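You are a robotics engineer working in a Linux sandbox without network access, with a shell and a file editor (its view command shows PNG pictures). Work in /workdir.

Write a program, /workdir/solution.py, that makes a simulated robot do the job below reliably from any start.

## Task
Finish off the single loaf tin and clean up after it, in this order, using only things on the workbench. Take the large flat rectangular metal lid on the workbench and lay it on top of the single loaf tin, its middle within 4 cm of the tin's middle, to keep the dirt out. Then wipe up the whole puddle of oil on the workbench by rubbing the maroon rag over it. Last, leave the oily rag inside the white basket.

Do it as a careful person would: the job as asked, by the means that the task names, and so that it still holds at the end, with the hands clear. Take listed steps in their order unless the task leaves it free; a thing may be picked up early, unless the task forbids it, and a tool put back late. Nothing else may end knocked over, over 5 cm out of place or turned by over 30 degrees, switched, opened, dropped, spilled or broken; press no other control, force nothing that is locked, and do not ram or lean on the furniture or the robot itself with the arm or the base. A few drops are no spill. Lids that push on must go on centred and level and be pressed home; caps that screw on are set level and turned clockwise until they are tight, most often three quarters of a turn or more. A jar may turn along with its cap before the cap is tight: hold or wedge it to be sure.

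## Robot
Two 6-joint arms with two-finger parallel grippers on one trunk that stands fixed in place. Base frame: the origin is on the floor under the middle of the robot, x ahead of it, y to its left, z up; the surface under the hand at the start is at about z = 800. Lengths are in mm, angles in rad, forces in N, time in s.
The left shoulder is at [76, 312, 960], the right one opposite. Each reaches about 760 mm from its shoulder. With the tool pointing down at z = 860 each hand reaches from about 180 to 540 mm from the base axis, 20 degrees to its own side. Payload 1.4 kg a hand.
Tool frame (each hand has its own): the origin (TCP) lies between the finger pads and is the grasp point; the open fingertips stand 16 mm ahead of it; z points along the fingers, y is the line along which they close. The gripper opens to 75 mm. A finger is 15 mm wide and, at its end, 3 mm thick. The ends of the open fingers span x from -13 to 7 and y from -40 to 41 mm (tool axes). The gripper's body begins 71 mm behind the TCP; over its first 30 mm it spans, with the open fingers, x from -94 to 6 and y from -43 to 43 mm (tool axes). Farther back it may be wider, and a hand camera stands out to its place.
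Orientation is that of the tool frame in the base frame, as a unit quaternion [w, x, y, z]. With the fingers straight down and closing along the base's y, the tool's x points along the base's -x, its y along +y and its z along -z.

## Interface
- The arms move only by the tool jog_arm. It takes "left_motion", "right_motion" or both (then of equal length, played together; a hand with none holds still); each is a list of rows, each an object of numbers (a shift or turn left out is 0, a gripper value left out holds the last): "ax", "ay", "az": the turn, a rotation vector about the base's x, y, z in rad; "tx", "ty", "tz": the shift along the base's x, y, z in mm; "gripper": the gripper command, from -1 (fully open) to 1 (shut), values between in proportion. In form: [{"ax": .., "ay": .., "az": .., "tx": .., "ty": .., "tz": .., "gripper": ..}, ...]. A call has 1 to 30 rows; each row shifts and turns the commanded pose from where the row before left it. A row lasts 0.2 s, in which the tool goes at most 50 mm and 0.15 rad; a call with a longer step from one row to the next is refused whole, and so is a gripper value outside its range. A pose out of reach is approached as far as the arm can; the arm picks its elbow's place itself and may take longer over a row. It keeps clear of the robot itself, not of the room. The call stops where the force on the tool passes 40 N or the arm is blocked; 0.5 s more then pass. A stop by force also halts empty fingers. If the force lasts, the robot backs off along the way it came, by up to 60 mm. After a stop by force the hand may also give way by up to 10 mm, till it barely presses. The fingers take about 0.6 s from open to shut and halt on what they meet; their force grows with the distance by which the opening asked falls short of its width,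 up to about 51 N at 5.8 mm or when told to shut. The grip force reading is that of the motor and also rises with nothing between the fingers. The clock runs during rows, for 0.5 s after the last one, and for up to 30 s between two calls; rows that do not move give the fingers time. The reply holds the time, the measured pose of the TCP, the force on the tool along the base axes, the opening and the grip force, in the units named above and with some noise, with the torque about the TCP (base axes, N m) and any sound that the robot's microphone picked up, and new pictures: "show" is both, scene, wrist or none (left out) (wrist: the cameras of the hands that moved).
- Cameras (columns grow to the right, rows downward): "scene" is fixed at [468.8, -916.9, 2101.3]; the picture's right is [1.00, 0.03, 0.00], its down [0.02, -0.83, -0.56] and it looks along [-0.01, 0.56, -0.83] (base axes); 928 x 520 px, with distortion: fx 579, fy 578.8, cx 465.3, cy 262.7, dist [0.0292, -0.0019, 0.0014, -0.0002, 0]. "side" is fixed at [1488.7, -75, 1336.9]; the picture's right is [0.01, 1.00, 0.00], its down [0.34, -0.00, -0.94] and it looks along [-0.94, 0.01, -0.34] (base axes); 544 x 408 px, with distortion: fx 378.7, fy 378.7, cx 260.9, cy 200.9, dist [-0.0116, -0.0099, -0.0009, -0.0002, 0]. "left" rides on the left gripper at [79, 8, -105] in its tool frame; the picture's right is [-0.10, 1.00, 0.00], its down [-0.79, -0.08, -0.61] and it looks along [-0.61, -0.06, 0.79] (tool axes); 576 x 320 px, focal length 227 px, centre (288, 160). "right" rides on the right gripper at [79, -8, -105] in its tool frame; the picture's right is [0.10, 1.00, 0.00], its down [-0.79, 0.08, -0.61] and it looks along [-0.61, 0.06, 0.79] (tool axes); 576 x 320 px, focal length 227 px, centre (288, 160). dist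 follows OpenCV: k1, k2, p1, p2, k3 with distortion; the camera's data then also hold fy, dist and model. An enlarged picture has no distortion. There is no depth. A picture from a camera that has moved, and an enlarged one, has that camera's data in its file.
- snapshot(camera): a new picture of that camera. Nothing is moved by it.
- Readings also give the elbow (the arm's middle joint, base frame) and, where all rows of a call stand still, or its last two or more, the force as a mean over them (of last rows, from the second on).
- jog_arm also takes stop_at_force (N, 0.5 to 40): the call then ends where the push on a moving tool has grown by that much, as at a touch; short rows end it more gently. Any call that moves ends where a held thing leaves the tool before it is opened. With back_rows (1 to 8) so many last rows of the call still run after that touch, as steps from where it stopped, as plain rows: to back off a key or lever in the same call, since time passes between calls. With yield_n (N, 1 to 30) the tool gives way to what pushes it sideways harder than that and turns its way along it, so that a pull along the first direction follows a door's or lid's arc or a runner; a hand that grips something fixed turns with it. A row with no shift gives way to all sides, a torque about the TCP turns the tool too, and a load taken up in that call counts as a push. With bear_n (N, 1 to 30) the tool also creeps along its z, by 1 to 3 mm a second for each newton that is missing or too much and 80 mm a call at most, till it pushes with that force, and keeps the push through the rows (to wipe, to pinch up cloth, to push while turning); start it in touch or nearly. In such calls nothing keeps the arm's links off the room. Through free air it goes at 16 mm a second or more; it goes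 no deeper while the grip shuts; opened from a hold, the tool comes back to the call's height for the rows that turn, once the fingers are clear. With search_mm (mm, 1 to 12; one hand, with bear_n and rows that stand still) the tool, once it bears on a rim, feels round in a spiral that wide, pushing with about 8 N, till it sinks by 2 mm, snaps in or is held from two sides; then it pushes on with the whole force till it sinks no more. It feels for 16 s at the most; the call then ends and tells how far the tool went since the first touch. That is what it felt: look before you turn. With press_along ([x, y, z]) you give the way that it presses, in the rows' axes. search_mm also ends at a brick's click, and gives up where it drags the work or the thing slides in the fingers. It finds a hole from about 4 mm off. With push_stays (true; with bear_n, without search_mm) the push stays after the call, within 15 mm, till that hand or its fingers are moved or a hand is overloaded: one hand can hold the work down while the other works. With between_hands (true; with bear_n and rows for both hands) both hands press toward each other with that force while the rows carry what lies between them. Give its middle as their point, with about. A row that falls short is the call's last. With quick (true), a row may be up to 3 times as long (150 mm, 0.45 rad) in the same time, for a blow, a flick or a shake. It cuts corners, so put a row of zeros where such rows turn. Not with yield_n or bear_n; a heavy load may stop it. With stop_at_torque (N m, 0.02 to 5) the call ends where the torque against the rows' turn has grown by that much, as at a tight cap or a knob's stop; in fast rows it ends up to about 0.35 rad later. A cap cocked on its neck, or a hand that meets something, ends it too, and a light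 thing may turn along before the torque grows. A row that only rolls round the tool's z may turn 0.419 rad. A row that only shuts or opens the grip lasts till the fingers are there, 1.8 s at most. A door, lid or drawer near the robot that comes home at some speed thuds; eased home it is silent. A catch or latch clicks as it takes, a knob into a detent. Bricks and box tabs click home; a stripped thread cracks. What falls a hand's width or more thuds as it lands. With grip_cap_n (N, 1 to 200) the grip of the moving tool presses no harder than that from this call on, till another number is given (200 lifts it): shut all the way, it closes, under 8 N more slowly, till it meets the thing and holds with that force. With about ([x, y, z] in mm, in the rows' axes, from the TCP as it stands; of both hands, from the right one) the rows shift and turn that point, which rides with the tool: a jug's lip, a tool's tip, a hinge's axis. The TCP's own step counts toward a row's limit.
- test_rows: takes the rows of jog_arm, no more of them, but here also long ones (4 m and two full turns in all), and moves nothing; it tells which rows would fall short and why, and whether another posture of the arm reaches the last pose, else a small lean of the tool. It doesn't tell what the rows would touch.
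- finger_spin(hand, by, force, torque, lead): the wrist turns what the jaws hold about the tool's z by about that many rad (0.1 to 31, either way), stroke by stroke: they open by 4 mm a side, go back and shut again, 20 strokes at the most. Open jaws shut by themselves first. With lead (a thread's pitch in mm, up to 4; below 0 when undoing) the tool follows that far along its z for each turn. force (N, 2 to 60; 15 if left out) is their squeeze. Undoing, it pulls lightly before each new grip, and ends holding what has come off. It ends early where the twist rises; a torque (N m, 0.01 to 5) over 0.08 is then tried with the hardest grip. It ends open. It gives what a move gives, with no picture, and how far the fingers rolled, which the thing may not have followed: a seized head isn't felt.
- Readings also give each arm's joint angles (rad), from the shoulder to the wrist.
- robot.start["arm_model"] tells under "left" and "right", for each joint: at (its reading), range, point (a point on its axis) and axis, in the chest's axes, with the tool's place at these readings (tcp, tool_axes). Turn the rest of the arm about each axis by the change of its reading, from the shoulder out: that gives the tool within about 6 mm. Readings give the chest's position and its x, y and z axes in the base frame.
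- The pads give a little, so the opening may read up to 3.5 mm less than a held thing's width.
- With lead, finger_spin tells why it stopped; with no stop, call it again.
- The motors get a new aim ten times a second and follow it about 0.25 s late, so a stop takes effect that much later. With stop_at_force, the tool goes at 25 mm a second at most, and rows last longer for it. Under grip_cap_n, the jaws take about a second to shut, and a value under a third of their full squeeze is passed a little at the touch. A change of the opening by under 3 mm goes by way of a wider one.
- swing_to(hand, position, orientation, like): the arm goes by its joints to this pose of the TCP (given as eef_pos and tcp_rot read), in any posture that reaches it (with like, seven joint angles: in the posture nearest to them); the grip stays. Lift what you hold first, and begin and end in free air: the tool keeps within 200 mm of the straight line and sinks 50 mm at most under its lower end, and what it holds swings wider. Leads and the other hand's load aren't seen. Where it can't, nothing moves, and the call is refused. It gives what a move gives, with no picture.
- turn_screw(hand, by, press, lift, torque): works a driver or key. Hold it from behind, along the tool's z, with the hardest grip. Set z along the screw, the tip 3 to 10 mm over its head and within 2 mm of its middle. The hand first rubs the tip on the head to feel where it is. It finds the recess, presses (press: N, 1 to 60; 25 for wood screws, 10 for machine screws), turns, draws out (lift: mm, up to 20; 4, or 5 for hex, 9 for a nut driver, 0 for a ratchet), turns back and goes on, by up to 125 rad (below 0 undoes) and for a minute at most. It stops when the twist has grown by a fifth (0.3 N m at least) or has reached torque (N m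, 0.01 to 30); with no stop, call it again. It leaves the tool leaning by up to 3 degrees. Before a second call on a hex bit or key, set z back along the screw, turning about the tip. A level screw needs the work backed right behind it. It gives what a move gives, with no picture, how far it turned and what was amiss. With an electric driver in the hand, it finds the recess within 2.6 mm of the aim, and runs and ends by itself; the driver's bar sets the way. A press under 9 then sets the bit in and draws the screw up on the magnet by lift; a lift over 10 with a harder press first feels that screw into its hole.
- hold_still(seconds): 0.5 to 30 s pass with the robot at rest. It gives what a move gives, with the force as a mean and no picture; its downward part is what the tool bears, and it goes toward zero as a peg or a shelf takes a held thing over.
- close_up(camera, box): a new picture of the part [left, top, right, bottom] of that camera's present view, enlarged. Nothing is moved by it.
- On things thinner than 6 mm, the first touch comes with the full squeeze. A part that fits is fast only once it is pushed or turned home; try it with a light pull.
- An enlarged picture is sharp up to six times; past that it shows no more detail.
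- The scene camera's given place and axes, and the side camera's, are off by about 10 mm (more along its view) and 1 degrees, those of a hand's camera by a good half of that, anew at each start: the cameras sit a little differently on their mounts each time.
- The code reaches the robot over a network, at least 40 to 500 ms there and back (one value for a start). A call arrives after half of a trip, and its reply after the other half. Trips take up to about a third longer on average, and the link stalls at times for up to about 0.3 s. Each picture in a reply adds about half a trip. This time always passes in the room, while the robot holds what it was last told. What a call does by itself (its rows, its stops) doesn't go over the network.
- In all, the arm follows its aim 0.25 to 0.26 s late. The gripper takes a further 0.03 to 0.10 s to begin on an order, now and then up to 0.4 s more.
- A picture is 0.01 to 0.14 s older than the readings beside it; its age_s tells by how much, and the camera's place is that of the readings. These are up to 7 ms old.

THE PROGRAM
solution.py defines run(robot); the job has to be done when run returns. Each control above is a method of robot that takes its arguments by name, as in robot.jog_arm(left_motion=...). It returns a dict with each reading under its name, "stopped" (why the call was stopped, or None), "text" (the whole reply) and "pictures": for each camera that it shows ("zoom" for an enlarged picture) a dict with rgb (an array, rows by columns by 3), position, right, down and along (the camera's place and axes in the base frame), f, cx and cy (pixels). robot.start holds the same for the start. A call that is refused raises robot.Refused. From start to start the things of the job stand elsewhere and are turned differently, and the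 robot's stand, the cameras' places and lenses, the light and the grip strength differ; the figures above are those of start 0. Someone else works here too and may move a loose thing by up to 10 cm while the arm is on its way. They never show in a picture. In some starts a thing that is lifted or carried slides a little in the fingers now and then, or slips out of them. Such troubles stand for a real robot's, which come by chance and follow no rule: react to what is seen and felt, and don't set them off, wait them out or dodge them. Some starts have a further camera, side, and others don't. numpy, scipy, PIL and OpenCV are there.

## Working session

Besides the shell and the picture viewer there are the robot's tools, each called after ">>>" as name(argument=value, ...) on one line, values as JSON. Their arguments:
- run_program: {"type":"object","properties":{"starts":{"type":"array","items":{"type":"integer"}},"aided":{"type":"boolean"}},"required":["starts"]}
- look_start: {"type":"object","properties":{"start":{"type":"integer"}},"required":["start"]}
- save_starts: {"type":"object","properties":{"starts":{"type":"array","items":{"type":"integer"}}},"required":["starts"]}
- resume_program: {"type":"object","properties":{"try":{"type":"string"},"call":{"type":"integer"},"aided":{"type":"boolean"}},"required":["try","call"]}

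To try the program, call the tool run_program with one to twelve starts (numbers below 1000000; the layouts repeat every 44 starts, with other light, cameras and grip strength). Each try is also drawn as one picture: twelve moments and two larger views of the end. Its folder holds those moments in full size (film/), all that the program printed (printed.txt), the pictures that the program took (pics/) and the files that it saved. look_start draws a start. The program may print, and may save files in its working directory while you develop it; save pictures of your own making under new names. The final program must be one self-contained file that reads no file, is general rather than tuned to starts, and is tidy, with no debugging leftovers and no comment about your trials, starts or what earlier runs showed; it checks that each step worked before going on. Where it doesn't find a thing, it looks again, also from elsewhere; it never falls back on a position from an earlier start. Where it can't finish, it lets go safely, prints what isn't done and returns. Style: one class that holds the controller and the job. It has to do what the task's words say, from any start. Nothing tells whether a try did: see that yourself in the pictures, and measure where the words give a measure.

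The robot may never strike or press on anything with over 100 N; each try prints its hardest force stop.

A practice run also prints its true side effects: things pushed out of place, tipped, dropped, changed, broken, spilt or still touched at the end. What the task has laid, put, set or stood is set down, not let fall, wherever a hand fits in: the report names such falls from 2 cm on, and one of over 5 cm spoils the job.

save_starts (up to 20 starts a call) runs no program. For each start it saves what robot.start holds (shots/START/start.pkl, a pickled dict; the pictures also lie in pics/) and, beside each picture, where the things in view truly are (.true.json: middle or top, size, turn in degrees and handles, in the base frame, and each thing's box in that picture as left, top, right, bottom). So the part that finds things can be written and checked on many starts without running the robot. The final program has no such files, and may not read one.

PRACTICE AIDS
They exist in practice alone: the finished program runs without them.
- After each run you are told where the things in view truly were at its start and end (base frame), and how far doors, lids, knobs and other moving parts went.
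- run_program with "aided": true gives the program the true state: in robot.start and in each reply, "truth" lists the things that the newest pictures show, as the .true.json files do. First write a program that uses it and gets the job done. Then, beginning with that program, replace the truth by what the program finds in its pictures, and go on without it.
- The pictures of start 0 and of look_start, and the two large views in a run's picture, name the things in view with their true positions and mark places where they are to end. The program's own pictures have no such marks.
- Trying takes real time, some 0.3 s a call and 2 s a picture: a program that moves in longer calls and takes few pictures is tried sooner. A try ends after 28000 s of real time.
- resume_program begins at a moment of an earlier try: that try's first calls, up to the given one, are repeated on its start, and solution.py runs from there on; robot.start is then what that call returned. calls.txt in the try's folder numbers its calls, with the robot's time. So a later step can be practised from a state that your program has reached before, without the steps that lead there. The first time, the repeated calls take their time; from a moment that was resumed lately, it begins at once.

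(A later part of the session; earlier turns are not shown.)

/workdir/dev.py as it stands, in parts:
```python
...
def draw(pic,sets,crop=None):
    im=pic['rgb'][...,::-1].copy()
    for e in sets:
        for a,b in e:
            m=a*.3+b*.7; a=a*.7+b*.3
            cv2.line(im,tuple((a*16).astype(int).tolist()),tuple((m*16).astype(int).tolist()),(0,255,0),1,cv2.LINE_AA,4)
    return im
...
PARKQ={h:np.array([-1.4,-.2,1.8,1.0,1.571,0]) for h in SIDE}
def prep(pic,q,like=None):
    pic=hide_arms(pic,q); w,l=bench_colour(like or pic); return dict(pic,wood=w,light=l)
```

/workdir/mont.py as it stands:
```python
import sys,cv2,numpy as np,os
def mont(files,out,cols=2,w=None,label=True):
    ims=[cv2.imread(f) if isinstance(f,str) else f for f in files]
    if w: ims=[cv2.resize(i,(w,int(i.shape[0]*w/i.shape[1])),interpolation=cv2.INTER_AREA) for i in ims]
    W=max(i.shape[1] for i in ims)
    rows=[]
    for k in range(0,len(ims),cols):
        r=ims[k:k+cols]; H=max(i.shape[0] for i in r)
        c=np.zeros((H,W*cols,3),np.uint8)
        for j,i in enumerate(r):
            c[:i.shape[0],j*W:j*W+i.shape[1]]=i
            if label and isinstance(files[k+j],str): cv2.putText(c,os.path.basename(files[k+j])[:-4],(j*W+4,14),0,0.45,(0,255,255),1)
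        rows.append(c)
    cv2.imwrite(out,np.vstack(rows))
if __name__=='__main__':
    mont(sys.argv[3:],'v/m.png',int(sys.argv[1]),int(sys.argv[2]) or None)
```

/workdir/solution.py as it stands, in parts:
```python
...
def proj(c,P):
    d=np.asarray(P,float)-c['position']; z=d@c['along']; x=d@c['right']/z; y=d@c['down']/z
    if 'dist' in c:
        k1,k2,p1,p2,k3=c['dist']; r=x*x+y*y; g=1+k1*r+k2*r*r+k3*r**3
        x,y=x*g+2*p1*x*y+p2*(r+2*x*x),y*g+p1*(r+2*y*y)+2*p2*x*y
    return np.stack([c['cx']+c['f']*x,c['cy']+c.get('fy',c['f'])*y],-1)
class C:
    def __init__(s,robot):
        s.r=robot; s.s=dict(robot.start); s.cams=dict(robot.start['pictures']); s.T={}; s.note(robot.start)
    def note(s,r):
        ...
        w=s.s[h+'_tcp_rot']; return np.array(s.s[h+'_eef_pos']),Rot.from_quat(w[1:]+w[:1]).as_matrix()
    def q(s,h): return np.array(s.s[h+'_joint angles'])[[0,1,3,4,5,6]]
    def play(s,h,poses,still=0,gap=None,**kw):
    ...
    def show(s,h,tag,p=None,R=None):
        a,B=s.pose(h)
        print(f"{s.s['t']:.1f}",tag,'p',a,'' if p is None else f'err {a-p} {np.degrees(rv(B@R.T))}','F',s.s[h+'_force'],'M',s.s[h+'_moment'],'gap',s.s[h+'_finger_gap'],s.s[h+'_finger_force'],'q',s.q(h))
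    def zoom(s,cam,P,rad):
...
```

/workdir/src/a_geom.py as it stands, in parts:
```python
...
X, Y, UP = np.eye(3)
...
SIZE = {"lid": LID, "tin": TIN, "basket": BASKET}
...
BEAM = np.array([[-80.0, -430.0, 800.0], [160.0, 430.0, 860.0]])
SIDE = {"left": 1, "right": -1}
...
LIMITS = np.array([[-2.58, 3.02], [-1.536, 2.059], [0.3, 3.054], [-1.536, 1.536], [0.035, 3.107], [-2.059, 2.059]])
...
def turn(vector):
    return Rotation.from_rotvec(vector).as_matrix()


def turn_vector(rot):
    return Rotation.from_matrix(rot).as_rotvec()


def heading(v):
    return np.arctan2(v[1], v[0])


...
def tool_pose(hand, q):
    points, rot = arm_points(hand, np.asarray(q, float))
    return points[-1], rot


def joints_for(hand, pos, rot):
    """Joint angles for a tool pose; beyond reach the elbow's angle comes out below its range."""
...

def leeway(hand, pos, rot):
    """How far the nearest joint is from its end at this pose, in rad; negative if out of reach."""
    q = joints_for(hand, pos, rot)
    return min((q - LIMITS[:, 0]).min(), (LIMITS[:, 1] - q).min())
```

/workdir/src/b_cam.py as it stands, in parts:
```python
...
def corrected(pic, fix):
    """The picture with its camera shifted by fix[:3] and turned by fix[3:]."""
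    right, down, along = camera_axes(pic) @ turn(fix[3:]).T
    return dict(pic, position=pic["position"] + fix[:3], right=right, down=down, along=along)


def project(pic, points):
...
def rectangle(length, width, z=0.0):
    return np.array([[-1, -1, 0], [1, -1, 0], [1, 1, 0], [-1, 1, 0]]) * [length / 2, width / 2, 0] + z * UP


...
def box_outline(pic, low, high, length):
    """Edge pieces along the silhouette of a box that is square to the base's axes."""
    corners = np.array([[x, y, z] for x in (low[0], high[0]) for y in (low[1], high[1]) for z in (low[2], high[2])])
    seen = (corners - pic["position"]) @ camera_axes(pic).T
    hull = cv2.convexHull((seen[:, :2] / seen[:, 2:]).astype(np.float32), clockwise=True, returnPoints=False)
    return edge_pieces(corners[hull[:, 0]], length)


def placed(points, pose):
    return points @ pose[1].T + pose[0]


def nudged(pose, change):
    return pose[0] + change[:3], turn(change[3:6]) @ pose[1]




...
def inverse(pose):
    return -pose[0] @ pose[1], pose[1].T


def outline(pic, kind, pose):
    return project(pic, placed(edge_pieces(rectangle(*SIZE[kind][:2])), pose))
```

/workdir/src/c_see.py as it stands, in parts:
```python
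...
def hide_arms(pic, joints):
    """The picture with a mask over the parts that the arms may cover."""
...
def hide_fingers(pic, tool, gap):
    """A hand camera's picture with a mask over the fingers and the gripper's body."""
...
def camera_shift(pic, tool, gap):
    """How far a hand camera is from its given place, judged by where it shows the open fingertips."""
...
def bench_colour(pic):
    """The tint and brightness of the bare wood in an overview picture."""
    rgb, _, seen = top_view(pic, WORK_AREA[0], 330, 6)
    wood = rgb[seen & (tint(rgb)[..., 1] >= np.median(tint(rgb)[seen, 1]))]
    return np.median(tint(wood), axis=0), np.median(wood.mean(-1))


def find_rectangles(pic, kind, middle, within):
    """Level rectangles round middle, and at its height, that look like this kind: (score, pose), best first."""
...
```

View /workdir/v/m.png

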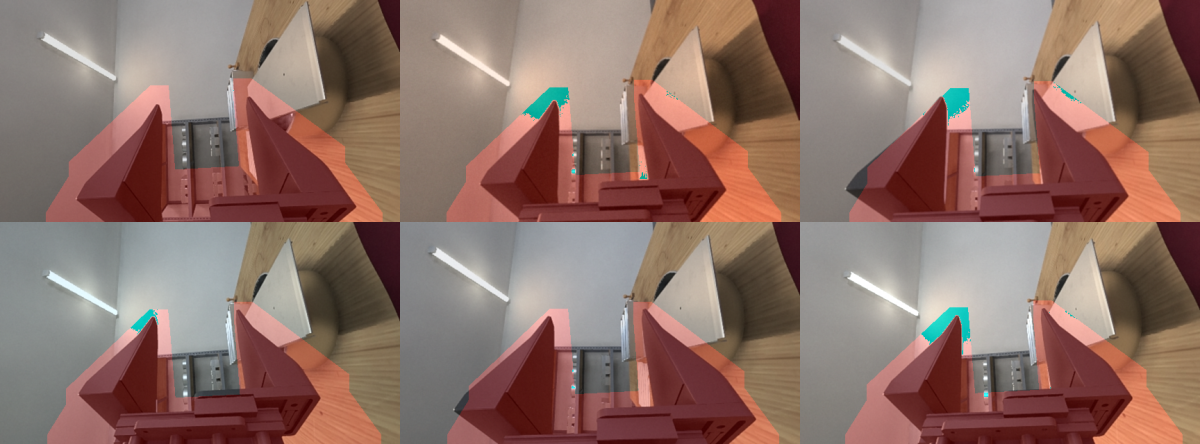

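```bash
cd /workdir && cat > src/d_ctl.py <<'E'


# ---------------------------------------------------------------- the robot and its job

class Failed(Exception):
    """A step did not work."""


class Job:
    PARK = np.array([-1.4, -0.2, 1.8, 1.0, np.pi / 2, 0.0])

    def __init__(self, robot):
        self.robot = robot
        self.readings = dict(robot.start)
        self.aim = {hand: self.joints(hand) for hand in SIDE}
        self.joint_error = {hand: np.zeros(6) for hand in SIDE}
        self.base_error = {hand: np.zeros(3) for hand in SIDE}
        self.mount_error = {hand: np.zeros(3) for hand in SIDE}
        self.fixed = {name: pic for name, pic in robot.start["pictures"].items() if name not in SIDE}
        self.camera_error = {name: np.zeros(6) for name in self.fixed}
        self.colours = {}
        self.things = {}

    # ------------------------------------------------------------ arms

    def joints(self, hand):
        return np.array(self.readings[hand + "_joint angles"])[[0, 1, 3, 4, 5, 6]]

    def gap(self, hand):
        return self.readings[hand + "_finger_gap"]

    def pose_at(self, hand, q):
        """Where the tool truly is when the joints read q."""
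        pos, rot = tool_pose(hand, q + self.joint_error[hand])
        return pos + self.base_error[hand], rot

    def joints_at(self, hand, pose):
        return joints_for(hand, pose[0] - self.base_error[hand], pose[1]) - self.joint_error[hand]

    def pose(self, hand):
        return self.pose_at(hand, self.joints(hand))

    def aimed(self, hand):
        return self.pose_at(hand, self.aim[hand])

    def leeway(self, hand, pose):
        """How far the nearest joint is from its end at this pose, in rad; negative if out of reach."""
        q = self.joints_at(hand, pose)
        return min((q - LIMITS[:, 0]).min(), (LIMITS[:, 1] - q).min())

    def follow(self, hand, path, step=45, gap=None, rest=0):
        """Go along a dense path of joint readings in rows of at most step mm, then stand for rest rows."""
        poses = [tool_pose(hand, q) for q in [self.aim[hand], *path]]

        def change(a, b):
            return np.r_[b[0] - a[0], turn_vector(b[1] @ a[1].T)]

        stops = poses[:1]
        for pose, after in zip(poses[1:], poses[2:]):
            if (np.linalg.norm(change(stops[-1], after).reshape(2, 3), axis=1) * [1, 310]).max() > step:
                stops.append(pose)
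        stops += poses[-1:] * (1 + rest)
        rows = [dict(zip(("tx", "ty", "tz", "ax", "ay", "az"), change(a, b).tolist())) for a, b in zip(stops, stops[1:])]
        if gap is not None:
            rows[0]["gripper"] = 1 - 2 * gap / 75
        for first in range(0, len(rows), 30):
            reply = self.robot.jog_arm(**{hand + "_motion": rows[first:first + 30]})
            self.readings.update(reply)
            trouble = reply["stopped"] or next((key for key in reply if "out of reach" in key), None)
            if trouble:
                self.aim[hand] = self.joints(hand)
                raise Failed(f"the {hand} arm stopped: {trouble}")
        self.aim[hand] = path[-1]

    def move(self, hand, *poses, **how):
        """Go in straight lines through these poses."""
        path = []
        for (pos, rot), (next_pos, next_rot) in zip((self.aimed(hand), *poses), poses):
            change = np.r_[next_pos - pos, turn_vector(next_rot @ rot.T)]
            count = int(max(np.linalg.norm(change[:3]), 310 * np.linalg.norm(change[3:]))) + 2
            path += [self.joints_at(hand, nudged((pos, rot), change * t)) for t in np.linspace(0, 1, count)]
        self.follow(hand, np.clip(path, *LIMITS.T), **how)

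    def shift(self, hand, by, **how):
        pos, rot = self.aimed(hand)
        self.move(hand, (pos + by, rot), **how)

    def swing(self, hand, q, **how):
        """Go by the joints, through free air."""
        self.follow(hand, np.linspace(self.aim[hand], np.clip(q, *LIMITS.T), 500), **how)

    def settle(self, hand, pose, tolerance=3):
        """Take out what the soft joints leave between the tool and this pose."""
        for _ in range(3):
            pos, rot = self.pose(hand)
            miss = np.r_[pose[0] - pos, turn_vector(pose[1] @ rot.T)]
            if np.linalg.norm(miss[:3]) < tolerance:
                break
            self.move(hand, nudged(self.aimed(hand), 0.8 * miss))

    def grip(self, hand, gap):
        self.follow(hand, [self.aim[hand]], gap=gap, rest=4)

    def park(self, hand, **how):
        """Rise clear of the things on the bench and swing aside, out of the cameras' way."""
        q = self.aim[hand].copy()
        while tool_pose(hand, q)[0][2] < 1020 and q[1] > -0.6:
            q[1] -= 0.02
        if q[1] != self.aim[hand][1]:
            self.swing(hand, q, step=30)
        self.swing(hand, self.PARK, **how)

    # ------------------------------------------------------------ eyes

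    def prepared(self, camera, pic):
        """A camera's picture with its true place, the bench's colour and what the arms hide."""
        if camera in SIDE:
            read, true = tool_pose(camera, self.joints(camera)), self.pose(camera)
            place = placed(placed(pic["position"], inverse(read)) + self.mount_error[camera], true)
            pic = corrected(pic, np.r_[place - pic["position"], turn_vector(true[1] @ read[1].T)])
            pic = hide_fingers(pic, true, self.gap(camera))
        else:
            joints = {hand: self.joints(hand) + self.joint_error[hand] for hand in SIDE}
            pic = hide_arms(corrected(pic, self.camera_error[camera]), joints)
        if camera not in self.colours:
            self.colours[camera] = bench_colour(pic)
        return dict(pic, wood=self.colours[camera][0], light=self.colours[camera][1], camera=camera)

    def picture(self, camera):
        return self.prepared(camera, self.robot.snapshot(camera=camera)["pictures"][camera])

    def close_up(self, camera, points, margin=60):
        """An enlarged picture from a fixed camera that takes in these points and a margin in mm."""
        whole = corrected(self.fixed[camera], self.camera_error[camera])
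        pixels = project(whole, points)
        margin = margin * whole["f"] / np.linalg.norm(np.mean(points, axis=0) - whole["position"])
        size = np.array(whole["rgb"].shape[1::-1])
        low = np.clip(pixels.min(0) - margin, 0, size - 24)
        high = np.clip(pixels.max(0) + margin, low + 24, size)
        reply = self.robot.close_up(camera=camera, box=np.r_[low, high].astype(int).tolist())
        return self.prepared(camera, reply["pictures"]["zoom"])

    def measure(self, kind, guess, spread, camera="scene"):
        """The pose of a thing's top face, sought near a guess; None if its edges are not there."""
        pic = self.close_up(camera, placed(rectangle(*SIZE[kind][:2]), guess))
        change, _, (share,) = fit_edges([(pic, lambda x: outline(pic, kind, nudged(guess, x)))], spread)
        return nudged(guess, change) if share > 0.6 else None

    def true_camera(self, camera, found):
        """Correct a fixed camera's place by the robot's beam and by the things of known size that it sees."""
        beam = self.close_up(camera, np.array([[x, y, BEAM[1, 2]] for x in BEAM[:, 0] for y in BEAM[:, 1]]))
        views = [(beam, lambda x, pieces=box_outline(beam, *BEAM, 40): project(corrected(beam, x[:6]), pieces))]

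        def pose_of(index, x):
            pos, rot = list(found.values())[index]
            ray, eye = turn(x[3:6]) @ (pos - beam["position"]), beam["position"] + x[:3]
            slide_x, slide_y, yaw = x[6 + 3 * index:9 + 3 * index]
            return eye + ray * (pos[2] - eye[2]) / ray[2] + [slide_x, slide_y, 0], turn(yaw * UP) @ rot

        for index, (kind, pose) in enumerate(found.items()):
            pic = self.close_up(camera, placed(rectangle(*SIZE[kind][:2]), pose))
            views.append((pic, lambda x, pic=pic, kind=kind, index=index: outline(corrected(pic, x[:6]), kind, pose_of(index, x))))
        x, _, shares = fit_edges(views, [14] * 3 + [0.015] * 3 + [5, 5, 0.03] * len(found))
        self.camera_error[camera] += x[:6]
        return {kind: pose_of(index, x) for index, kind in enumerate(found) if shares[index + 1] > 0.6}
E
cat > dbg.py <<'E'


# ======== debug wrapper (practice only)
import pickle, traceback
np.set_printoptions(precision=1, suppress=True, linewidth=220)
NAME={'lid':'large tin lid','tin':'large loaf tin','basket':'white basket','rag':'maroon rag'}
LOG=[]; KEEP={}
def log(*a):
    LOG.append(f"{SPY.t:6.1f} #{SPY.n} "+' '.join(f'{x:.2f}' if isinstance(x,(float,np.floating)) else str(x) for x in a))
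class Spy:
    def __init__(s,robot):
        s.r=robot; s.start=robot.start; s.Refused=robot.Refused; s.T={}; s.t=0; s.n=0; s.calls=[]; s.note(robot.start)
    def note(s,r):
        for t in r.get('truth',[]): s.T[t['name']]=t
        s.t=r.get('t',s.t)
    def __getattr__(s,name):
        def call(**kw):
            r=getattr(s.r,name)(**kw); s.note(r); s.n+=1; s.calls.append((name,kw,r))
            if r.get('stopped') or any('reach' in k or 'sound' in k or 'heard' in k for k in r): log('!!',r.get('stopped'),{k:r[k] for k in r if 'reach' in k or 'sound' in k or 'heard' in k})
            return r
        return call
def tpose(kind):
    t=SPY.T.get(NAME[kind])
    if t is None: return None
    c=np.array(t['centre'],float); c[2]+=SIZE[kind][2]/2
    return c,turn(np.radians(t['yaw']+(0 if kind=='basket' else 90))*UP),t['tilt']
def ang(R): return np.degrees([heading(R[:,0]),np.arcsin(R[2,0]),np.arcsin(R[2,1])])
def vs(kind,pose):
    if pose is None: return f'{kind} None'
    t=tpose(kind); m=90 if kind=='basket' else 180
    return f'{kind} {pose[0]} ypr {ang(pose[1])}'+('' if t is None else f' err {pose[0]-t[0]} yaw {(ang(pose[1])[0]-ang(t[1])[0]+m/2)%m-m/2:.1f} truetilt {t[2]}')
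def deg(x): return np.r_[x[:3],np.degrees(x[3:6])]
_fit=fit_edges
def fit_edges(views,spread):
    r=_fit(views,spread); KEEP['share']=np.array(r[2])*100; return r
_run=run
def run(robot):
    global SPY
    SPY=Spy(robot)
    try: _run(SPY)
    except Exception: log(traceback.format_exc())
    finally:
        open('log.txt','w').write('\n'.join(LOG)+'\n')
        if not hasattr(robot,'replay'):
            for _,_,r in SPY.calls:
                for p in r.get('pictures',{}).values(): p['rgb']=cv2.imencode('.png',p['rgb'])[1]
            pickle.dump((robot.start,SPY.calls),open('rec.pkl','wb'))
E
cat > t6.py <<'E'
def level_tool(head):
    z=turn(head*UP)@X; return np.column_stack([np.cross(UP,z),UP,z])
def run(robot):
    j=Job(robot)
    sh=camera_shift(robot.start['pictures']['left'],j.pose('left'),j.gap('left'))
    if sh is not None: j.mount_error['left']=sh
    j.prepared('left',robot.start['pictures']['left'])
    for h in SIDE: j.park(h)
    pic=j.picture('scene'); F={}
    for k,z in (('lid',890),('basket',900),('tin',910)):
        r=find_rectangles(pic,k,np.array([600,0,z]),700)
        if k=='tin': r=[x for x in r if np.linalg.norm(x[1][0]-F['lid'][0])>130 and np.linalg.norm(x[1][0]-F['basket'][0])>200]
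        F[k]=r[0][1]; KEEP[k]=f'{r[0][0]:.2f}/{r[1][0]:.2f}'
    F=j.true_camera('scene',F); log(KEEP['lid'],KEEP['basket'],KEEP['tin'],'cam',deg(j.camera_error['scene']),KEEP['share'],sh)
    for k in F: log(vs(k,F[k]))
    j.picture('side')
    L=tpose('lid')[0]
    j.close_up('scene',L+[-170,-220,-90]+rectangle(100,100))
    for p,hd in ((L+[-100,-157,150],45),(L+[-70,-130,110],40)):
        j.swing('left',j.joints_at('left',(p,level_tool(np.radians(hd)))),gap=4,rest=2); j.picture('left')
E
cat > mk.sh <<'E'
#!/bin/bash
# mk.sh [test files]: practice build
cd /workdir; cat src/[a-d]_*.py "$@" dbg.py > solution.py; python3 -m py_compile solution.py
E
chmod +x mk.sh; python3 - <<'E'
s=open('/workdir/src/a_geom.py').read()
s=s[:s.index('def leeway')].rstrip()+'\n\n'
open('/workdir/src/a_geom.py','w').write(s)
E
./mk.sh t6.py; df -h /workdir | tail -1
```

```text
/dev/vda        252G  1.9G   80G   3% /
```

>>> run_program(starts=[2,28], aided=true)

```text
start 2: the program ran to its end; ended at 19 s after 15 calls; force stops 0; side effects: none; picture: runs/011_start2/film.png
truly, at the start (base frame, mm): large tin lid middle [550.0, 366.0, 885.0], turned 0.0 degrees; large loaf tin middle [547.0, -120.0, 855.0], turned -90.0 degrees; maroon rag middle [613.0, 100.0, 808.0], its own corners [[489.0, 197.0, 800.0], [506.0, -28.0, 803.0], [718.0, 52.0, 800.0], [724.0, 214.0, 802.0]], 77% lying open; white basket middle [480.0, -397.0, 850.0], turned -5.0 degrees; 21 cm round tin middle [550.0, 370.0, 840.0], turned -90.0 degrees; striped drying cloth middle [350.0, 951.0, 801.0], its own corners [[230.0, 1083.0, 801.0], [216.0, 835.0, 803.0], [470.0, 821.0, 801.0], [481.0, 1070.0, 803.0]], 97% lying open; kitchen scale tare button middle [804.0, -425.0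, 819.0], slid to -0.0 (shut 0.0, open 2.0)
truly, at the end (base frame, mm): large tin lid middle [550.0, 366.0, 885.0], turned 0.0 degrees; large loaf tin middle [547.0, -120.0, 855.0], turned -90.0 degrees; maroon rag middle [613.0, 100.0, 808.0], its own corners [[489.0, 197.0, 800.0], [506.0, -28.0, 803.0], [718.0, 52.0, 800.0], [724.0, 214.0, 802.0]], 77% lying open; white basket middle [480.0, -397.0, 850.0], turned -5.0 degrees; 21 cm round tin middle [550.0, 370.0, 840.0], turned -90.0 degrees; spray bottle trigger middle [898.0, 218.0, 1025.0], turned to -0.0 degrees (shut 0.0, open 20.0); sponge middle [830.0, 90.0, 816.0]; spray bottle middle [930.0, 200.0, 935.0], turned -30.0 degrees
truly, parts that move: kitchen scale tare button slides from 0 (shut) to 2 (open) mm: -0 at the start, -0 to -0 on the way, -0 at the end; spray bottle trigger turns from 0 (shut) to 20 (open) degrees: -0 at the start, -0 to -0 on the way, -0 at the end

start 28: the program ran to its end; ended at 23 s after 15 calls; force stops 0; side effects: none; picture: runs/011_start28/film.png
truly, at the start (base frame, mm): large tin lid middle [600.0, 316.0, 885.0], turned 0.0 degrees; large loaf tin middle [462.0, -170.0, 855.0], turned -90.0 degrees; maroon rag middle [663.0, 50.0, 808.0], its own corners [[539.0, 147.0, 800.0], [556.0, -78.0, 803.0], [768.0, 2.0, 800.0], [774.0, 164.0, 802.0]], 77% lying open; white basket middle [474.0, -426.0, 850.0], turned 4.0 degrees; 21 cm round tin middle [600.0, 320.0, 840.0], turned -90.0 degrees
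truly, at the end (base frame, mm): large tin lid middle [600.0, 316.0, 885.0], turned 0.0 degrees; large loaf tin middle [462.0, -170.0, 855.0], turned -90.0 degrees; maroon rag middle [663.0, 50.0, 808.0], its own corners [[539.0, 147.0, 800.0], [556.0, -78.0, 803.0], [768.0, 2.0, 800.0], [774.0, 164.0, 802.0]], 77% lying open; white basket middle [474.0, -426.0, 850.0], turned 4.0 degrees; 21 cm round tin middle [600.0, 320.0, 840.0], turned -90.0 degrees; spray bottle trigger middle [948.0, 168.0, 1025.0], turned to -0.0 degrees (shut 0.0, open 20.0); sponge middle [880.0, 40.0, 816.0]
truly, parts that move: spray bottle trigger turns from 0 (shut) to 20 (open) degrees: -0 at the start, -0 to -0 on the way, -0 at the end
```

```bash
cd /workdir && cat runs/011_*/log.txt; cat runs/011_start2/calls.txt | head -5; cat >> dev.py <<'E'
def rec(name):
    start,calls=pickle.load(open(f'/workdir/runs/{name}/rec.pkl','rb'))
    for _,_,r in calls:
        for p in r.get('pictures',{}).values(): p['rgb']=cv2.imdecode(p['rgb'],1)
    return start,calls
def pics(name):
    return {i+1:p for i,(_,_,r) in enumerate(rec(name)[1]) for p in r.get('pictures',{}).values()}
def bgr(p): return p['rgb'][...,::-1].copy()
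E
cat > sp.py <<'E'
# sp.py COLS WIDTH run:idx,idx ...
import sys
from dev import *
ims=[]
for a in sys.argv[3:]:
    name,idx=a.split(':'); name=name.replace('s','_start'); P=pics(name); K=list(P)
    for i in (K if idx=='all' else [int(x) for x in idx.split(',')]):
        i=K[i] if i<0 else i
        im=bgr(P[i]); w=int(sys.argv[2]); k=min(w/im.shape[1],0.75*w/im.shape[0]); im=cv2.resize(im,None,fx=k,fy=k,interpolation=cv2.INTER_AREA); cv2.putText(im,f'{name}:{i}',(3,13),0,.45,(0,255,255)); ims.append(im)
mont(ims,'v/m.png',int(sys.argv[1]))
E
python3 sp.py 2 576 011s2:-1,-2 011s28:-1,-2
```

```text
   9.0 #9 0.90/0.18 0.74/0.35 0.97/0.56 cam [-32.2   6.2  11.    0.5  -0.9  -0.4] [ 78.8 100.  100.  100. ] [-0.3 -3.7 -2.6]
   9.0 #9 lid [519.  368.9 890. ] ypr [90.1  0.   0. ] err [-31.    2.9   0. ] yaw 0.1 truetilt 0
   9.0 #9 basket [ 449.2 -392.4  900. ] ypr [175.3   0.    0. ] err [-30.8   4.6   0. ] yaw 0.3 truetilt 0
   9.0 #9 tin [ 515.5 -116.5  910. ] ypr [0.4 0.  0. ] err [-31.5   3.5   0. ] yaw 0.4 truetilt 0
   9.6 #9 0.80/0.11 0.58/0.19 0.45/0.32 cam [ 5.7  6.4 16.1 -0.1  0.9  0.3] [ 80. 100.  88. 100.] [-2.2 -3.7 -0.5]
   9.6 #9 lid [589.2 320.1 890. ] ypr [90.2  0.   0. ] err [-10.8   4.1   0. ] yaw 0.2 truetilt 0
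   9.6 #9 basket [ 514.2 -417.3  900. ] ypr [4.3 0.  0. ] err [40.2  8.7  0. ] yaw 0.3 truetilt 0
   9.6 #9 tin [ 453.5 -165.7  910. ] ypr [0.3 0.  0. ] err [-8.5  4.3  0. ] yaw 0.3 truetilt 0
1 1.7 s jog_arm
2 4.4 s jog_arm
3 6.0 s jog_arm
4 9.0 s jog_arm
5 9.1 s snapshotTraceback (most recent call last):
  File "/workdir/sp.py", line 6, in <module>
    name,idx=a.split(':'); name=name.replace('s','_start'); P=pics(name); K=list(P)
                                                              ~~~~^^^^^^
  File "/workdir/dev.py", line 39, in pics
    return {i+1:p for i,(_,_,r) in enumerate(rec(name)[1]) for p in r.get('pictures',{}).values()}
                                             ~~~^^^^^^
  File "/workdir/dev.py", line 34, in rec
    start,calls=pickle.load(open(f'/workdir/runs/{name}/rec.pkl','rb'))
                            ~~~~^^^^^^^^^^^^^^^^^^^^^^^^^^^^^^^^^^^^^^
FileNotFoundError: [Errno 2] No such file or directory: '/workdir/runs/011_start2/rec.pkl'
```

View /workdir/v/m.png

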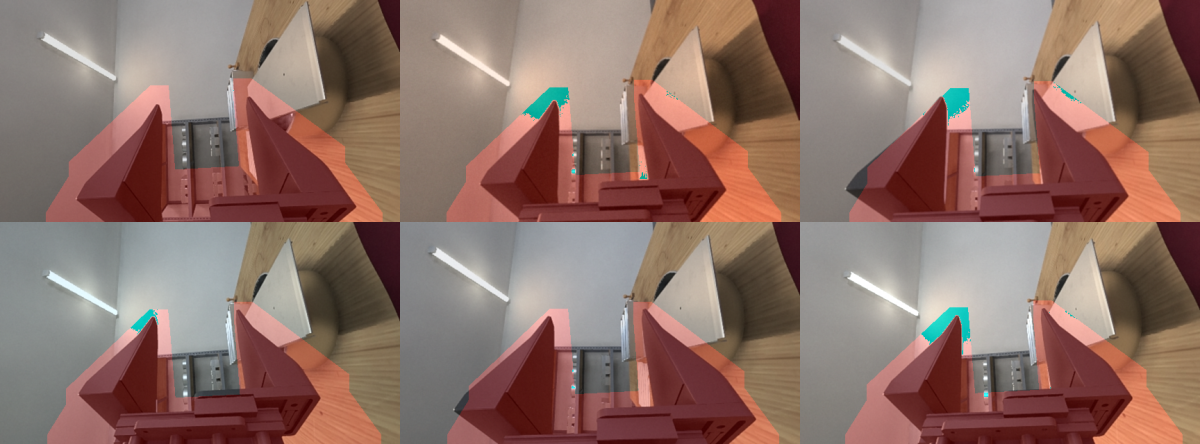

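```bash
cd /workdir && ls -la runs/011_start2 runs/011_start2/pics runs/010_start0 | cut -c20-; cat runs/011_start2/printed.txt; cat runs/011_start2/pics/*zoom.json | head -c 900
```

```text
 agent     4096 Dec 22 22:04 .
 agent     4096 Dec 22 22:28 ..
 agent      409 Jan  1  1970 calls.txt
 agent 17318036 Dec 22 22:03 d.pkl
 agent     4096 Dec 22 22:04 film
 agent  1177239 Jan  1  1970 film.png
 agent     4096 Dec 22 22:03 pics
 agent        0 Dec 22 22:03 printed.txt
 agent     6352 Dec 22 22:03 solution.py



 agent    4096 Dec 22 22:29 .
 agent    4096 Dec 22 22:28 ..
 agent     265 Jan  1  1970 calls.txt
 agent    4096 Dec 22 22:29 film
 agent 1234761 Jan  1  1970 film.png
 agent     428 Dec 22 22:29 log.txt
 agent    4096 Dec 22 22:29 pics
 agent       0 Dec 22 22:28 printed.txt
 agent   27562 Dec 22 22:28 solution.py

s:

agent   4096 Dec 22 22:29 .
agent   4096 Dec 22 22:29 ..
agent    194 Jan  1  1970 000_left.json
agent 255842 Jan  1  1970 000_left.png
agent    196 Jan  1  1970 000_right.json
agent 303093 Jan  1  1970 000_right.png
agent    275 Jan  1  1970 000_scene.json
agent 725053 Jan  1  1970 000_scene.png
agent    278 Jan  1  1970 000_side.json
agent 286257 Jan  1  1970 000_side.png
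agent    275 Jan  1  1970 006_scene.json
agent 736105 Jan  1  1970 006_scene.png
agent    196 Jan  1  1970 007_zoom.json
agent 745143 Jan  1  1970 007_zoom.png
agent    197 Jan  1  1970 008_zoom.json
agent 617005 Jan  1  1970 008_zoom.png
agent    196 Jan  1  1970 009_zoom.json
agent 738296 Jan  1  1970 009_zoom.png
agent    197 Jan  1  1970 010_zoom.json
agent 630067 Jan  1  1970 010_zoom.png
agent    277 Jan  1  1970 011_side.json
agent 285595 Jan  1  1970 011_side.png
agent    197 Jan  1  1970 012_zoom.json
agent 526749 Jan  1  1970 012_zoom.png
agent    198 Jan  1  1970 015_left.json
agent 257821 Jan  1  1970 015_left.png
agent    198 Jan  1  1970 017_left.json
agent 255385 Jan  1  1970 017_left.png
{"position": [271.3, -721.4, 1807.9], "right": [0.9499, -0.3125, 0.0], "down": [-0.248, -0.7537, -0.6087], "along": [0.1902, 0.5782, -0.7934], "f": 702.2, "cx": 644.5, "cy": 168.3, "age_s": 0.083}{"position": [271.3, -721.4, 1807.9], "right": [0.9499, -0.3125, 0.0], "down": [-0.248, -0.7537, -0.6087], "along": [0.1902, 0.5782, -0.7934], "f": 2011.8, "cx": 588.9, "cy": 678.5, "age_s": 0.073}{"position": [271.3, -721.4, 1807.9], "right": [0.9499, -0.3125, 0.0], "down": [-0.248, -0.7537, -0.6087], "along": [0.1902, 0.5782, -0.7934], "f": 1123.6, "cx": 343.5, "cy": -42.1, "age_s": 0.11}{"position": [271.3, -721.4, 1807.9], "right": [0.9499, -0.3125, 0.0], "down": [-0.248, -0.7537, -0.6087], "along": [0.1902, 0.5782, -0.7934], "f": 1922.1, "cx": 362.0, "cy": 164.2, "age_s": 0.121}{"position": [271.3, -721.4, 1807.9], "right": [0.9499, -0.3125, 0.0], "down": [-0.248, -0.7537, -0.6087], "along"
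```

```bash
cd /workdir && sed -i "s/if not hasattr(robot,'replay'):/if type(robot).__name__!='Replay':/" dbg.py && ./mk.sh t6.py
```

```text
(no output)
```

>>> run_program(starts=[2,28,31,24,10,29], aided=true)

```text
start 2: the program ran to its end; ended at 18 s after 15 calls; force stops 0; side effects: none; picture: runs/012_start2/film.png
truly, at the start (base frame, mm): large tin lid middle [550.0, 366.0, 885.0], turned 0.0 degrees; large loaf tin middle [547.0, -120.0, 855.0], turned -90.0 degrees; maroon rag middle [613.0, 100.0, 808.0], its own corners [[489.0, 197.0, 800.0], [506.0, -28.0, 803.0], [718.0, 52.0, 800.0], [724.0, 214.0, 802.0]], 77% lying open; white basket middle [480.0, -397.0, 850.0], turned -5.0 degrees; 21 cm round tin middle [550.0, 370.0, 840.0], turned -90.0 degrees; striped drying cloth middle [350.0, 951.0, 801.0], its own corners [[230.0, 1083.0, 801.0], [216.0, 835.0, 803.0], [470.0, 821.0, 801.0], [481.0, 1070.0, 803.0]], 97% lying open; kitchen scale tare button middle [804.0, -425.0, 819.0], slid to -0.0 (shut 0.0, open 2.0)
truly, at the end (base frame, mm): large tin lid middle [550.0, 366.0, 885.0], turned 0.0 degrees; large loaf tin middle [547.0, -120.0, 855.0], turned -90.0 degrees; maroon rag middle [613.0, 100.0, 808.0], its own corners [[489.0, 197.0, 800.0], [506.0, -28.0, 803.0], [718.0, 52.0, 800.0], [724.0, 214.0, 802.0]], 77% lying open; white basket middle [480.0, -397.0, 850.0], turned -5.0 degrees; 21 cm round tin middle [550.0, 370.0, 840.0], turned -90.0 degrees; spray bottle trigger middle [898.0, 218.0, 1025.0], turned to -0.0 degrees (shut 0.0, open 20.0); sponge middle [830.0, 90.0, 816.0]; spray bottle middle [930.0, 200.0, 935.0], turned -30.0 degrees
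truly, parts that move: kitchen scale tare button slides from 0 (shut) to 2 (open) mm: -0 at the start, -0 to -0 on the way, -0 at the end; spray bottle trigger turns from 0 (shut) to 20 (open) degrees: -0 at the start, -0 to -0 on the way, -0 at the end

start 28: the program ran to its end; ended at 23 s after 15 calls; force stops 0; side effects: none; picture: runs/012_start28/film.png
truly, at the start (base frame, mm): large tin lid middle [600.0, 316.0, 885.0], turned 0.0 degrees; large loaf tin middle [462.0, -170.0, 855.0], turned -90.0 degrees; maroon rag middle [663.0, 50.0, 808.0], its own corners [[539.0, 147.0, 800.0], [556.0, -78.0, 803.0], [768.0, 2.0, 800.0], [774.0, 164.0, 802.0]], 77% lying open; white basket middle [474.0, -426.0, 850.0], turned 4.0 degrees; 21 cm round tin middle [600.0, 320.0, 840.0], turned -90.0 degrees
truly, at the end (base frame, mm): large tin lid middle [600.0, 316.0, 885.0], turned 0.0 degrees; large loaf tin middle [462.0, -170.0, 855.0], turned -90.0 degrees; maroon rag middle [663.0, 50.0, 808.0], its own corners [[539.0, 147.0, 800.0], [556.0, -78.0, 803.0], [768.0, 2.0, 800.0], [774.0, 164.0, 802.0]], 77% lying open; white basket middle [474.0, -426.0, 850.0], turned 4.0 degrees; 21 cm round tin middle [600.0, 320.0, 840.0], turned -90.0 degrees; spray bottle trigger middle [948.0, 168.0, 1025.0], turned to -0.0 degrees (shut 0.0, open 20.0); sponge middle [880.0, 40.0, 816.0]
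truly, parts that move: spray bottle trigger turns from 0 (shut) to 20 (open) degrees: -0 at the start, -0 to -0 on the way, -0 at the end

start 31: the program ran to its end; ended at 15 s after 12 calls; force stops 1, the hardest at 40 N; side effects: round tin was pushed out of place; top lid is still touched; rag was laid on the spill, not wiped over it; picture: runs/012_start31/film.png
truly, at the start (base frame, mm): large tin lid middle [650.0, 166.0, 885.0], turned 0.0 degrees; large loaf tin middle [489.0, -320.0, 855.0], turned -90.0 degrees; maroon rag middle [713.0, -100.0, 808.0], its own corners [[589.0, -3.0, 800.0], [606.0, -228.0, 803.0], [818.0, -148.0, 800.0], [824.0, 14.0, 802.0]], 77% lying open; white basket middle [409.0, -575.0, 850.0], turned -90.0 degrees; 21 cm round tin middle [650.0, 170.0, 840.0], turned -90.0 degrees
truly, at the end (base frame, mm): large tin lid middle [655.0, -36.0, 883.0], turned 17.0 degrees; large loaf tin middle [489.0, -320.0, 855.0], turned -90.0 degrees; maroon rag middle [730.0, -236.0, 812.0], its own corners [[621.0, -218.0, 816.0], [606.0, -266.0, 803.0], [811.0, -246.0, 800.0], [780.0, -124.0, 808.0]], 37% lying open; white basket middle [409.0, -575.0, 850.0], turned -90.0 degrees; 21 cm round tin middle [676.0, -123.0, 840.0], turned -89.0 degrees; small loaf tin set middle [725.0, 690.0, 852.0], turned -88.0 degrees

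start 24: the program ran to its end; ended at 18 s after 15 calls; force stops 0; side effects: none; picture: runs/012_start24/film.png
truly, at the start (base frame, mm): large tin lid middle [650.0, 366.0, 885.0], turned 0.0 degrees; large loaf tin middle [657.0, -120.0, 855.0], turned -90.0 degrees; maroon rag middle [713.0, 100.0, 808.0], its own corners [[589.0, 197.0, 800.0], [606.0, -28.0, 803.0], [818.0, 52.0, 800.0], [824.0, 214.0, 802.0]], 77% lying open; white basket middle [495.0, -408.0, 850.0], turned 88.0 degrees; 21 cm round tin middle [650.0, 370.0, 840.0], turned -90.0 degrees; striped drying cloth middle [450.0, 951.0, 801.0], its own corners [[330.0, 1083.0, 801.0], [316.0, 835.0, 803.0], [570.0, 821.0, 801.0], [581.0, 1070.0, 803.0]], 97% lying open
truly, at the end (base frame, mm): large tin lid middle [650.0, 366.0, 885.0], turned 0.0 degrees; large loaf tin middle [657.0, -120.0, 855.0], turned -90.0 degrees; maroon rag middle [713.0, 100.0, 808.0], its own corners [[589.0, 197.0, 800.0], [606.0, -28.0, 803.0], [818.0, 52.0, 800.0], [824.0, 214.0, 802.0]], 77% lying open; white basket middle [495.0, -408.0, 850.0], turned 88.0 degrees; 21 cm round tin middle [650.0, 370.0, 840.0], turned -90.0 degrees; spray bottle trigger middle [998.0, 218.0, 1025.0], turned to -0.0 degrees (shut 0.0, open 20.0); sponge middle [930.0, 90.0, 816.0]
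truly, parts that move: spray bottle trigger turns from 0 (shut) to 20 (open) degrees: -0 at the start, -0 to -0 on the way, -0 at the end

start 10: the program ran to its end; ended at 22 s after 15 calls; force stops 0; side effects: none; picture: runs/012_start10/film.png
truly, at the start (base frame, mm): large tin lid middle [650.0, 366.0, 885.0], turned 0.0 degrees; large loaf tin middle [713.0, -120.0, 855.0], turned -90.0 degrees; maroon rag middle [713.0, 100.0, 808.0], its own corners [[589.0, 197.0, 800.0], [606.0, -28.0, 803.0], [818.0, 52.0, 800.0], [824.0, 214.0, 802.0]], 77% lying open; white basket middle [634.0, -390.0, 850.0], turned -178.0 degrees; 21 cm round tin middle [650.0, 370.0, 840.0], turned -90.0 degrees; striped drying cloth middle [450.0, 951.0, 801.0], its own corners [[330.0, 1083.0, 801.0], [316.0, 835.0, 803.0], [570.0, 821.0, 801.0], [581.0, 1070.0, 803.0]], 97% lying open
truly, at the end (base frame, mm): large tin lid middle [650.0, 366.0, 885.0], turned 0.0 degrees; large loaf tin middle [713.0, -120.0, 855.0], turned -90.0 degrees; maroon rag middle [713.0, 100.0, 808.0], its own corners [[589.0, 197.0, 800.0], [606.0, -28.0, 803.0], [818.0, 52.0, 800.0], [824.0, 214.0, 802.0]], 77% lying open; white basket middle [634.0, -390.0, 850.0], turned -178.0 degrees; 21 cm round tin middle [650.0, 370.0, 840.0], turned -90.0 degrees; spray bottle trigger middle [998.0, 218.0, 1025.0], turned to -0.0 degrees (shut 0.0, open 20.0); sponge middle [930.0, 90.0, 816.0]
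truly, parts that move: spray bottle trigger turns from 0 (shut) to 20 (open) degrees: -0 at the start, -0 to -0 on the way, -0 at the end

start 29: the program ran to its end; ended at 24 s after 15 calls; force stops 0; side effects: none; picture: runs/012_start29/film.png
truly, at the start (base frame, mm): large tin lid middle [650.0, 366.0, 885.0], turned 0.0 degrees; large loaf tin middle [682.0, -145.0, 855.0], turned 88.0 degrees; maroon rag middle [713.0, 100.0, 808.0], its own corners [[589.0, 197.0, 800.0], [606.0, -28.0, 803.0], [818.0, 52.0, 800.0], [824.0, 214.0, 802.0]], 77% lying open; white basket middle [649.0, -404.0, 850.0], turned -3.0 degrees; 21 cm round tin middle [650.0, 370.0, 840.0], turned -90.0 degrees; striped drying cloth middle [450.0, 951.0, 801.0], its own corners [[330.0, 1083.0, 801.0], [316.0, 835.0, 803.0], [570.0, 821.0, 801.0], [581.0, 1070.0, 803.0]], 97% lying open
truly, at the end (base frame, mm): large tin lid middle [650.0, 366.0, 885.0], turned 0.0 degrees; large loaf tin middle [682.0, -145.0, 855.0], turned 88.0 degrees; maroon rag middle [713.0, 100.0, 808.0], its own corners [[589.0, 197.0, 800.0], [606.0, -28.0, 803.0], [818.0, 52.0, 800.0], [824.0, 214.0, 802.0]], 77% lying open; white basket middle [649.0, -404.0, 850.0], turned -3.0 degrees; 21 cm round tin middle [650.0, 370.0, 840.0], turned -90.0 degrees; spray bottle trigger middle [998.0, 218.0, 1025.0], turned to -0.0 degrees (shut 0.0, open 20.0); sponge middle [930.0, 90.0, 816.0]
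truly, parts that move: spray bottle trigger turns from 0 (shut) to 20 (open) degrees: -0 at the start, -0 to -0 on the way, -0 at the end
```

```bash
cd /workdir; for n in 2 28 31 24 10 29; do echo $n; grep -v "^ *File\|^    [a-z_~]" runs/012_start$n/log.txt | sed 's/\[[^]]*\] ypr \[[^]]*\]//' | cut -c1-150; done; cat > x.py <<'E'
from dev import *
z=turn(np.radians(45)*UP)@X; R=np.column_stack([np.cross(UP,z),UP,z]); q=joints_for('left',np.array([550,9,1040.]),R); print(np.round(q,2).tolist(),tool_pose('left',np.clip(q,*LIMITS.T))[0])
from scipy.optimize import least_squares
ims=[]
for n in [2,28,31,24,10,29]:
    s,C=rec(f'012_start{n}'); P=pics(f'012_start{n}'); T={t['name']:t for t in s['truth']}
    full=prep(P[5],PARKQ); views=[]
    for k,i in (('lid',7),('basket',8),('tin',9)):
        p=prep(P[i],PARKQ,full); views.append((p,lambda x,p=p,k=k: outline(corrected(p,x),k,tpose(T,NAME[k]))))
    x,sd,sh=fit_edges(views,[20]*3+[.02]*3); print(n,deg(x),deg(sd),np.array(sh)*100,s['chest position'])
    b=corrected(P[6],x); b['rgb']=(255*(b['rgb']/255)**.6).astype(np.uint8); ims.append(draw(b,[project(b,box_outline(b,*BEAM,40))]))
mont(ims,'v/m.png',3,620)
E
python3 x.py
```

```text
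2
   9.0 #9 0.90/0.18 0.74/0.35 0.97/0.56 cam [-32.2   6.2  11.    0.5  -0.9  -0.4] [ 81.8 100.  100.  100. ] [-0.3 -3.7 -2.6]
   9.0 #9 lid  err [-31.    2.9   0. ] yaw 0.1 truetilt 0
   9.0 #9 basket  err [-30.8   4.6   0. ] yaw 0.3 truetilt 0
   9.0 #9 tin  err [-31.5   3.5   0. ] yaw 0.4 truetilt 0
28
   9.6 #9 0.80/0.11 0.58/0.19 0.45/0.32 cam [ 5.6  6.4 16.1 -0.1  0.9  0.3] [ 80. 100.  88. 100.] [-2.2 -3.7 -0.5]
   9.6 #9 lid  err [-10.8   4.1   0. ] yaw 0.2 truetilt 0
   9.6 #9 basket  err [40.2  8.7  0. ] yaw 0.3 truetilt 0
   9.6 #9 tin  err [-8.5  4.3  0. ] yaw 0.3 truetilt 0
31
   9.7 #9 0.97/0.20 0.92/0.33 0.89/0.70 cam [-11.5   8.6 -15.7  -0.7  -0.2  -0.2] [ 97.2  97.1 100.  100. ] [ 5.1  2.7 -3.4]
   9.7 #9 lid  err [-4.5  5.1 -0. ] yaw 0.0 truetilt 0
   9.7 #9 basket  err [-5.7  5.2  0. ] yaw -0.0 truetilt 0
   9.7 #9 tin  err [-5.5  4.5  0. ] yaw 0.3 truetilt 0
  15.4 #12 !! stopped in row 18 (left hand): the force on the tool passed its limit at 40 N (the readings are from after the stop); the commanded pose
  15.4 #12 Traceback (most recent call last):
         ~~~~^^^^^
<run_path>.Failed: the left arm stopped: stopped in row 18 (left hand): the force on the tool passed its limit at 40 N (the readings are from after th

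24
   8.8 #9 0.66/0.18 0.54/0.13 0.96/0.50 cam [-37.3  23.7   6.8   0.9   0.4   1.3] [ 85.2 100.  100.   96.7] [ 4.6 -3.2  0.6]
   8.8 #9 lid  err [-16.9   6.7   0. ] yaw 0.2 truetilt 0
   8.8 #9 basket  err [-13.  -10.2   0. ] yaw 0.4 truetilt 0
   8.8 #9 tin  err [-13.4   3.8   0. ] yaw 0.2 truetilt 0
10
   9.5 #9 0.92/0.17 0.54/0.10 0.89/0.44 cam [-18.3   1.8   9.7   0.1  -0.2  -0.8] [ 96.3 100.  100.   96.7] [ 8.8  0.9 -7.8]
   9.5 #9 lid  err [-3.1 -5.7  0. ] yaw 0.0 truetilt 0
   9.5 #9 basket  err [-4.5 -2.2  0. ] yaw 0.4 truetilt 0
   9.5 #9 tin  err [-5. -2.  0.] yaw -0.1 truetilt 0
29
  10.0 #9 0.88/0.28 0.41/0.40 0.92/0.31 cam [-24.8   4.7 -17.5  -0.5  -0.6  -0.2] [ 94.3 100.  100.  100. ] [5.  1.8 0.7]
  10.0 #9 lid  err [-13.9   1.    0. ] yaw 0.1 truetilt 0
  10.0 #9 basket  err [-13.8   2.5   0. ] yaw 0.4 truetilt 0
  10.0 #9 tin  err [-12.5   2.4   0. ] yaw 0.3 truetilt 0
[0.83, 2.05, -0.99, 3.65, 3.1, 1.57] [442.7 125.9 617.9]
2 [ 3.3  1.8 10.5  0.6 -0.7 -0.4] [2.1 0.6 1.2 0.  0.1 0. ] [100. 100. 100.] [0.1, -0.1, 960.1]
28 [14.8 -2.  16.1 -0.1  0.9  0.1] [0.8 0.9 1.1 0.  0.1 0. ] [100. 100. 100.] [0.0, 0.2, 960.0]
31 [ -0.1   3.3 -15.   -0.7   0.1  -0.2] [1.9 0.7 0.7 0.1 0.1 0. ] [ 97.1 100.  100. ] [0.0, 0.1, 959.9]
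24 [-12.1  -0.7   3.9   1.6   0.9   0.4] [0.8 0.7 0.7 0.  0.1 0. ] [100. 100. 100.] [0.2, -0.2, 960.0]
10 [-17.5   7.7  11.    0.1  -0.2  -0.7] [1.  0.6 1.4 0.  0.1 0. ] [100.   94.   76.7] [-0.1, -0.2, 960.0]
29 [ -9.9  -3.1 -16.2  -0.4  -0.6  -0.4] [0.6 1.1 1.  0.  0.  0. ] [100.  96. 100.] [-0.1, 0.0, 960.0]
```

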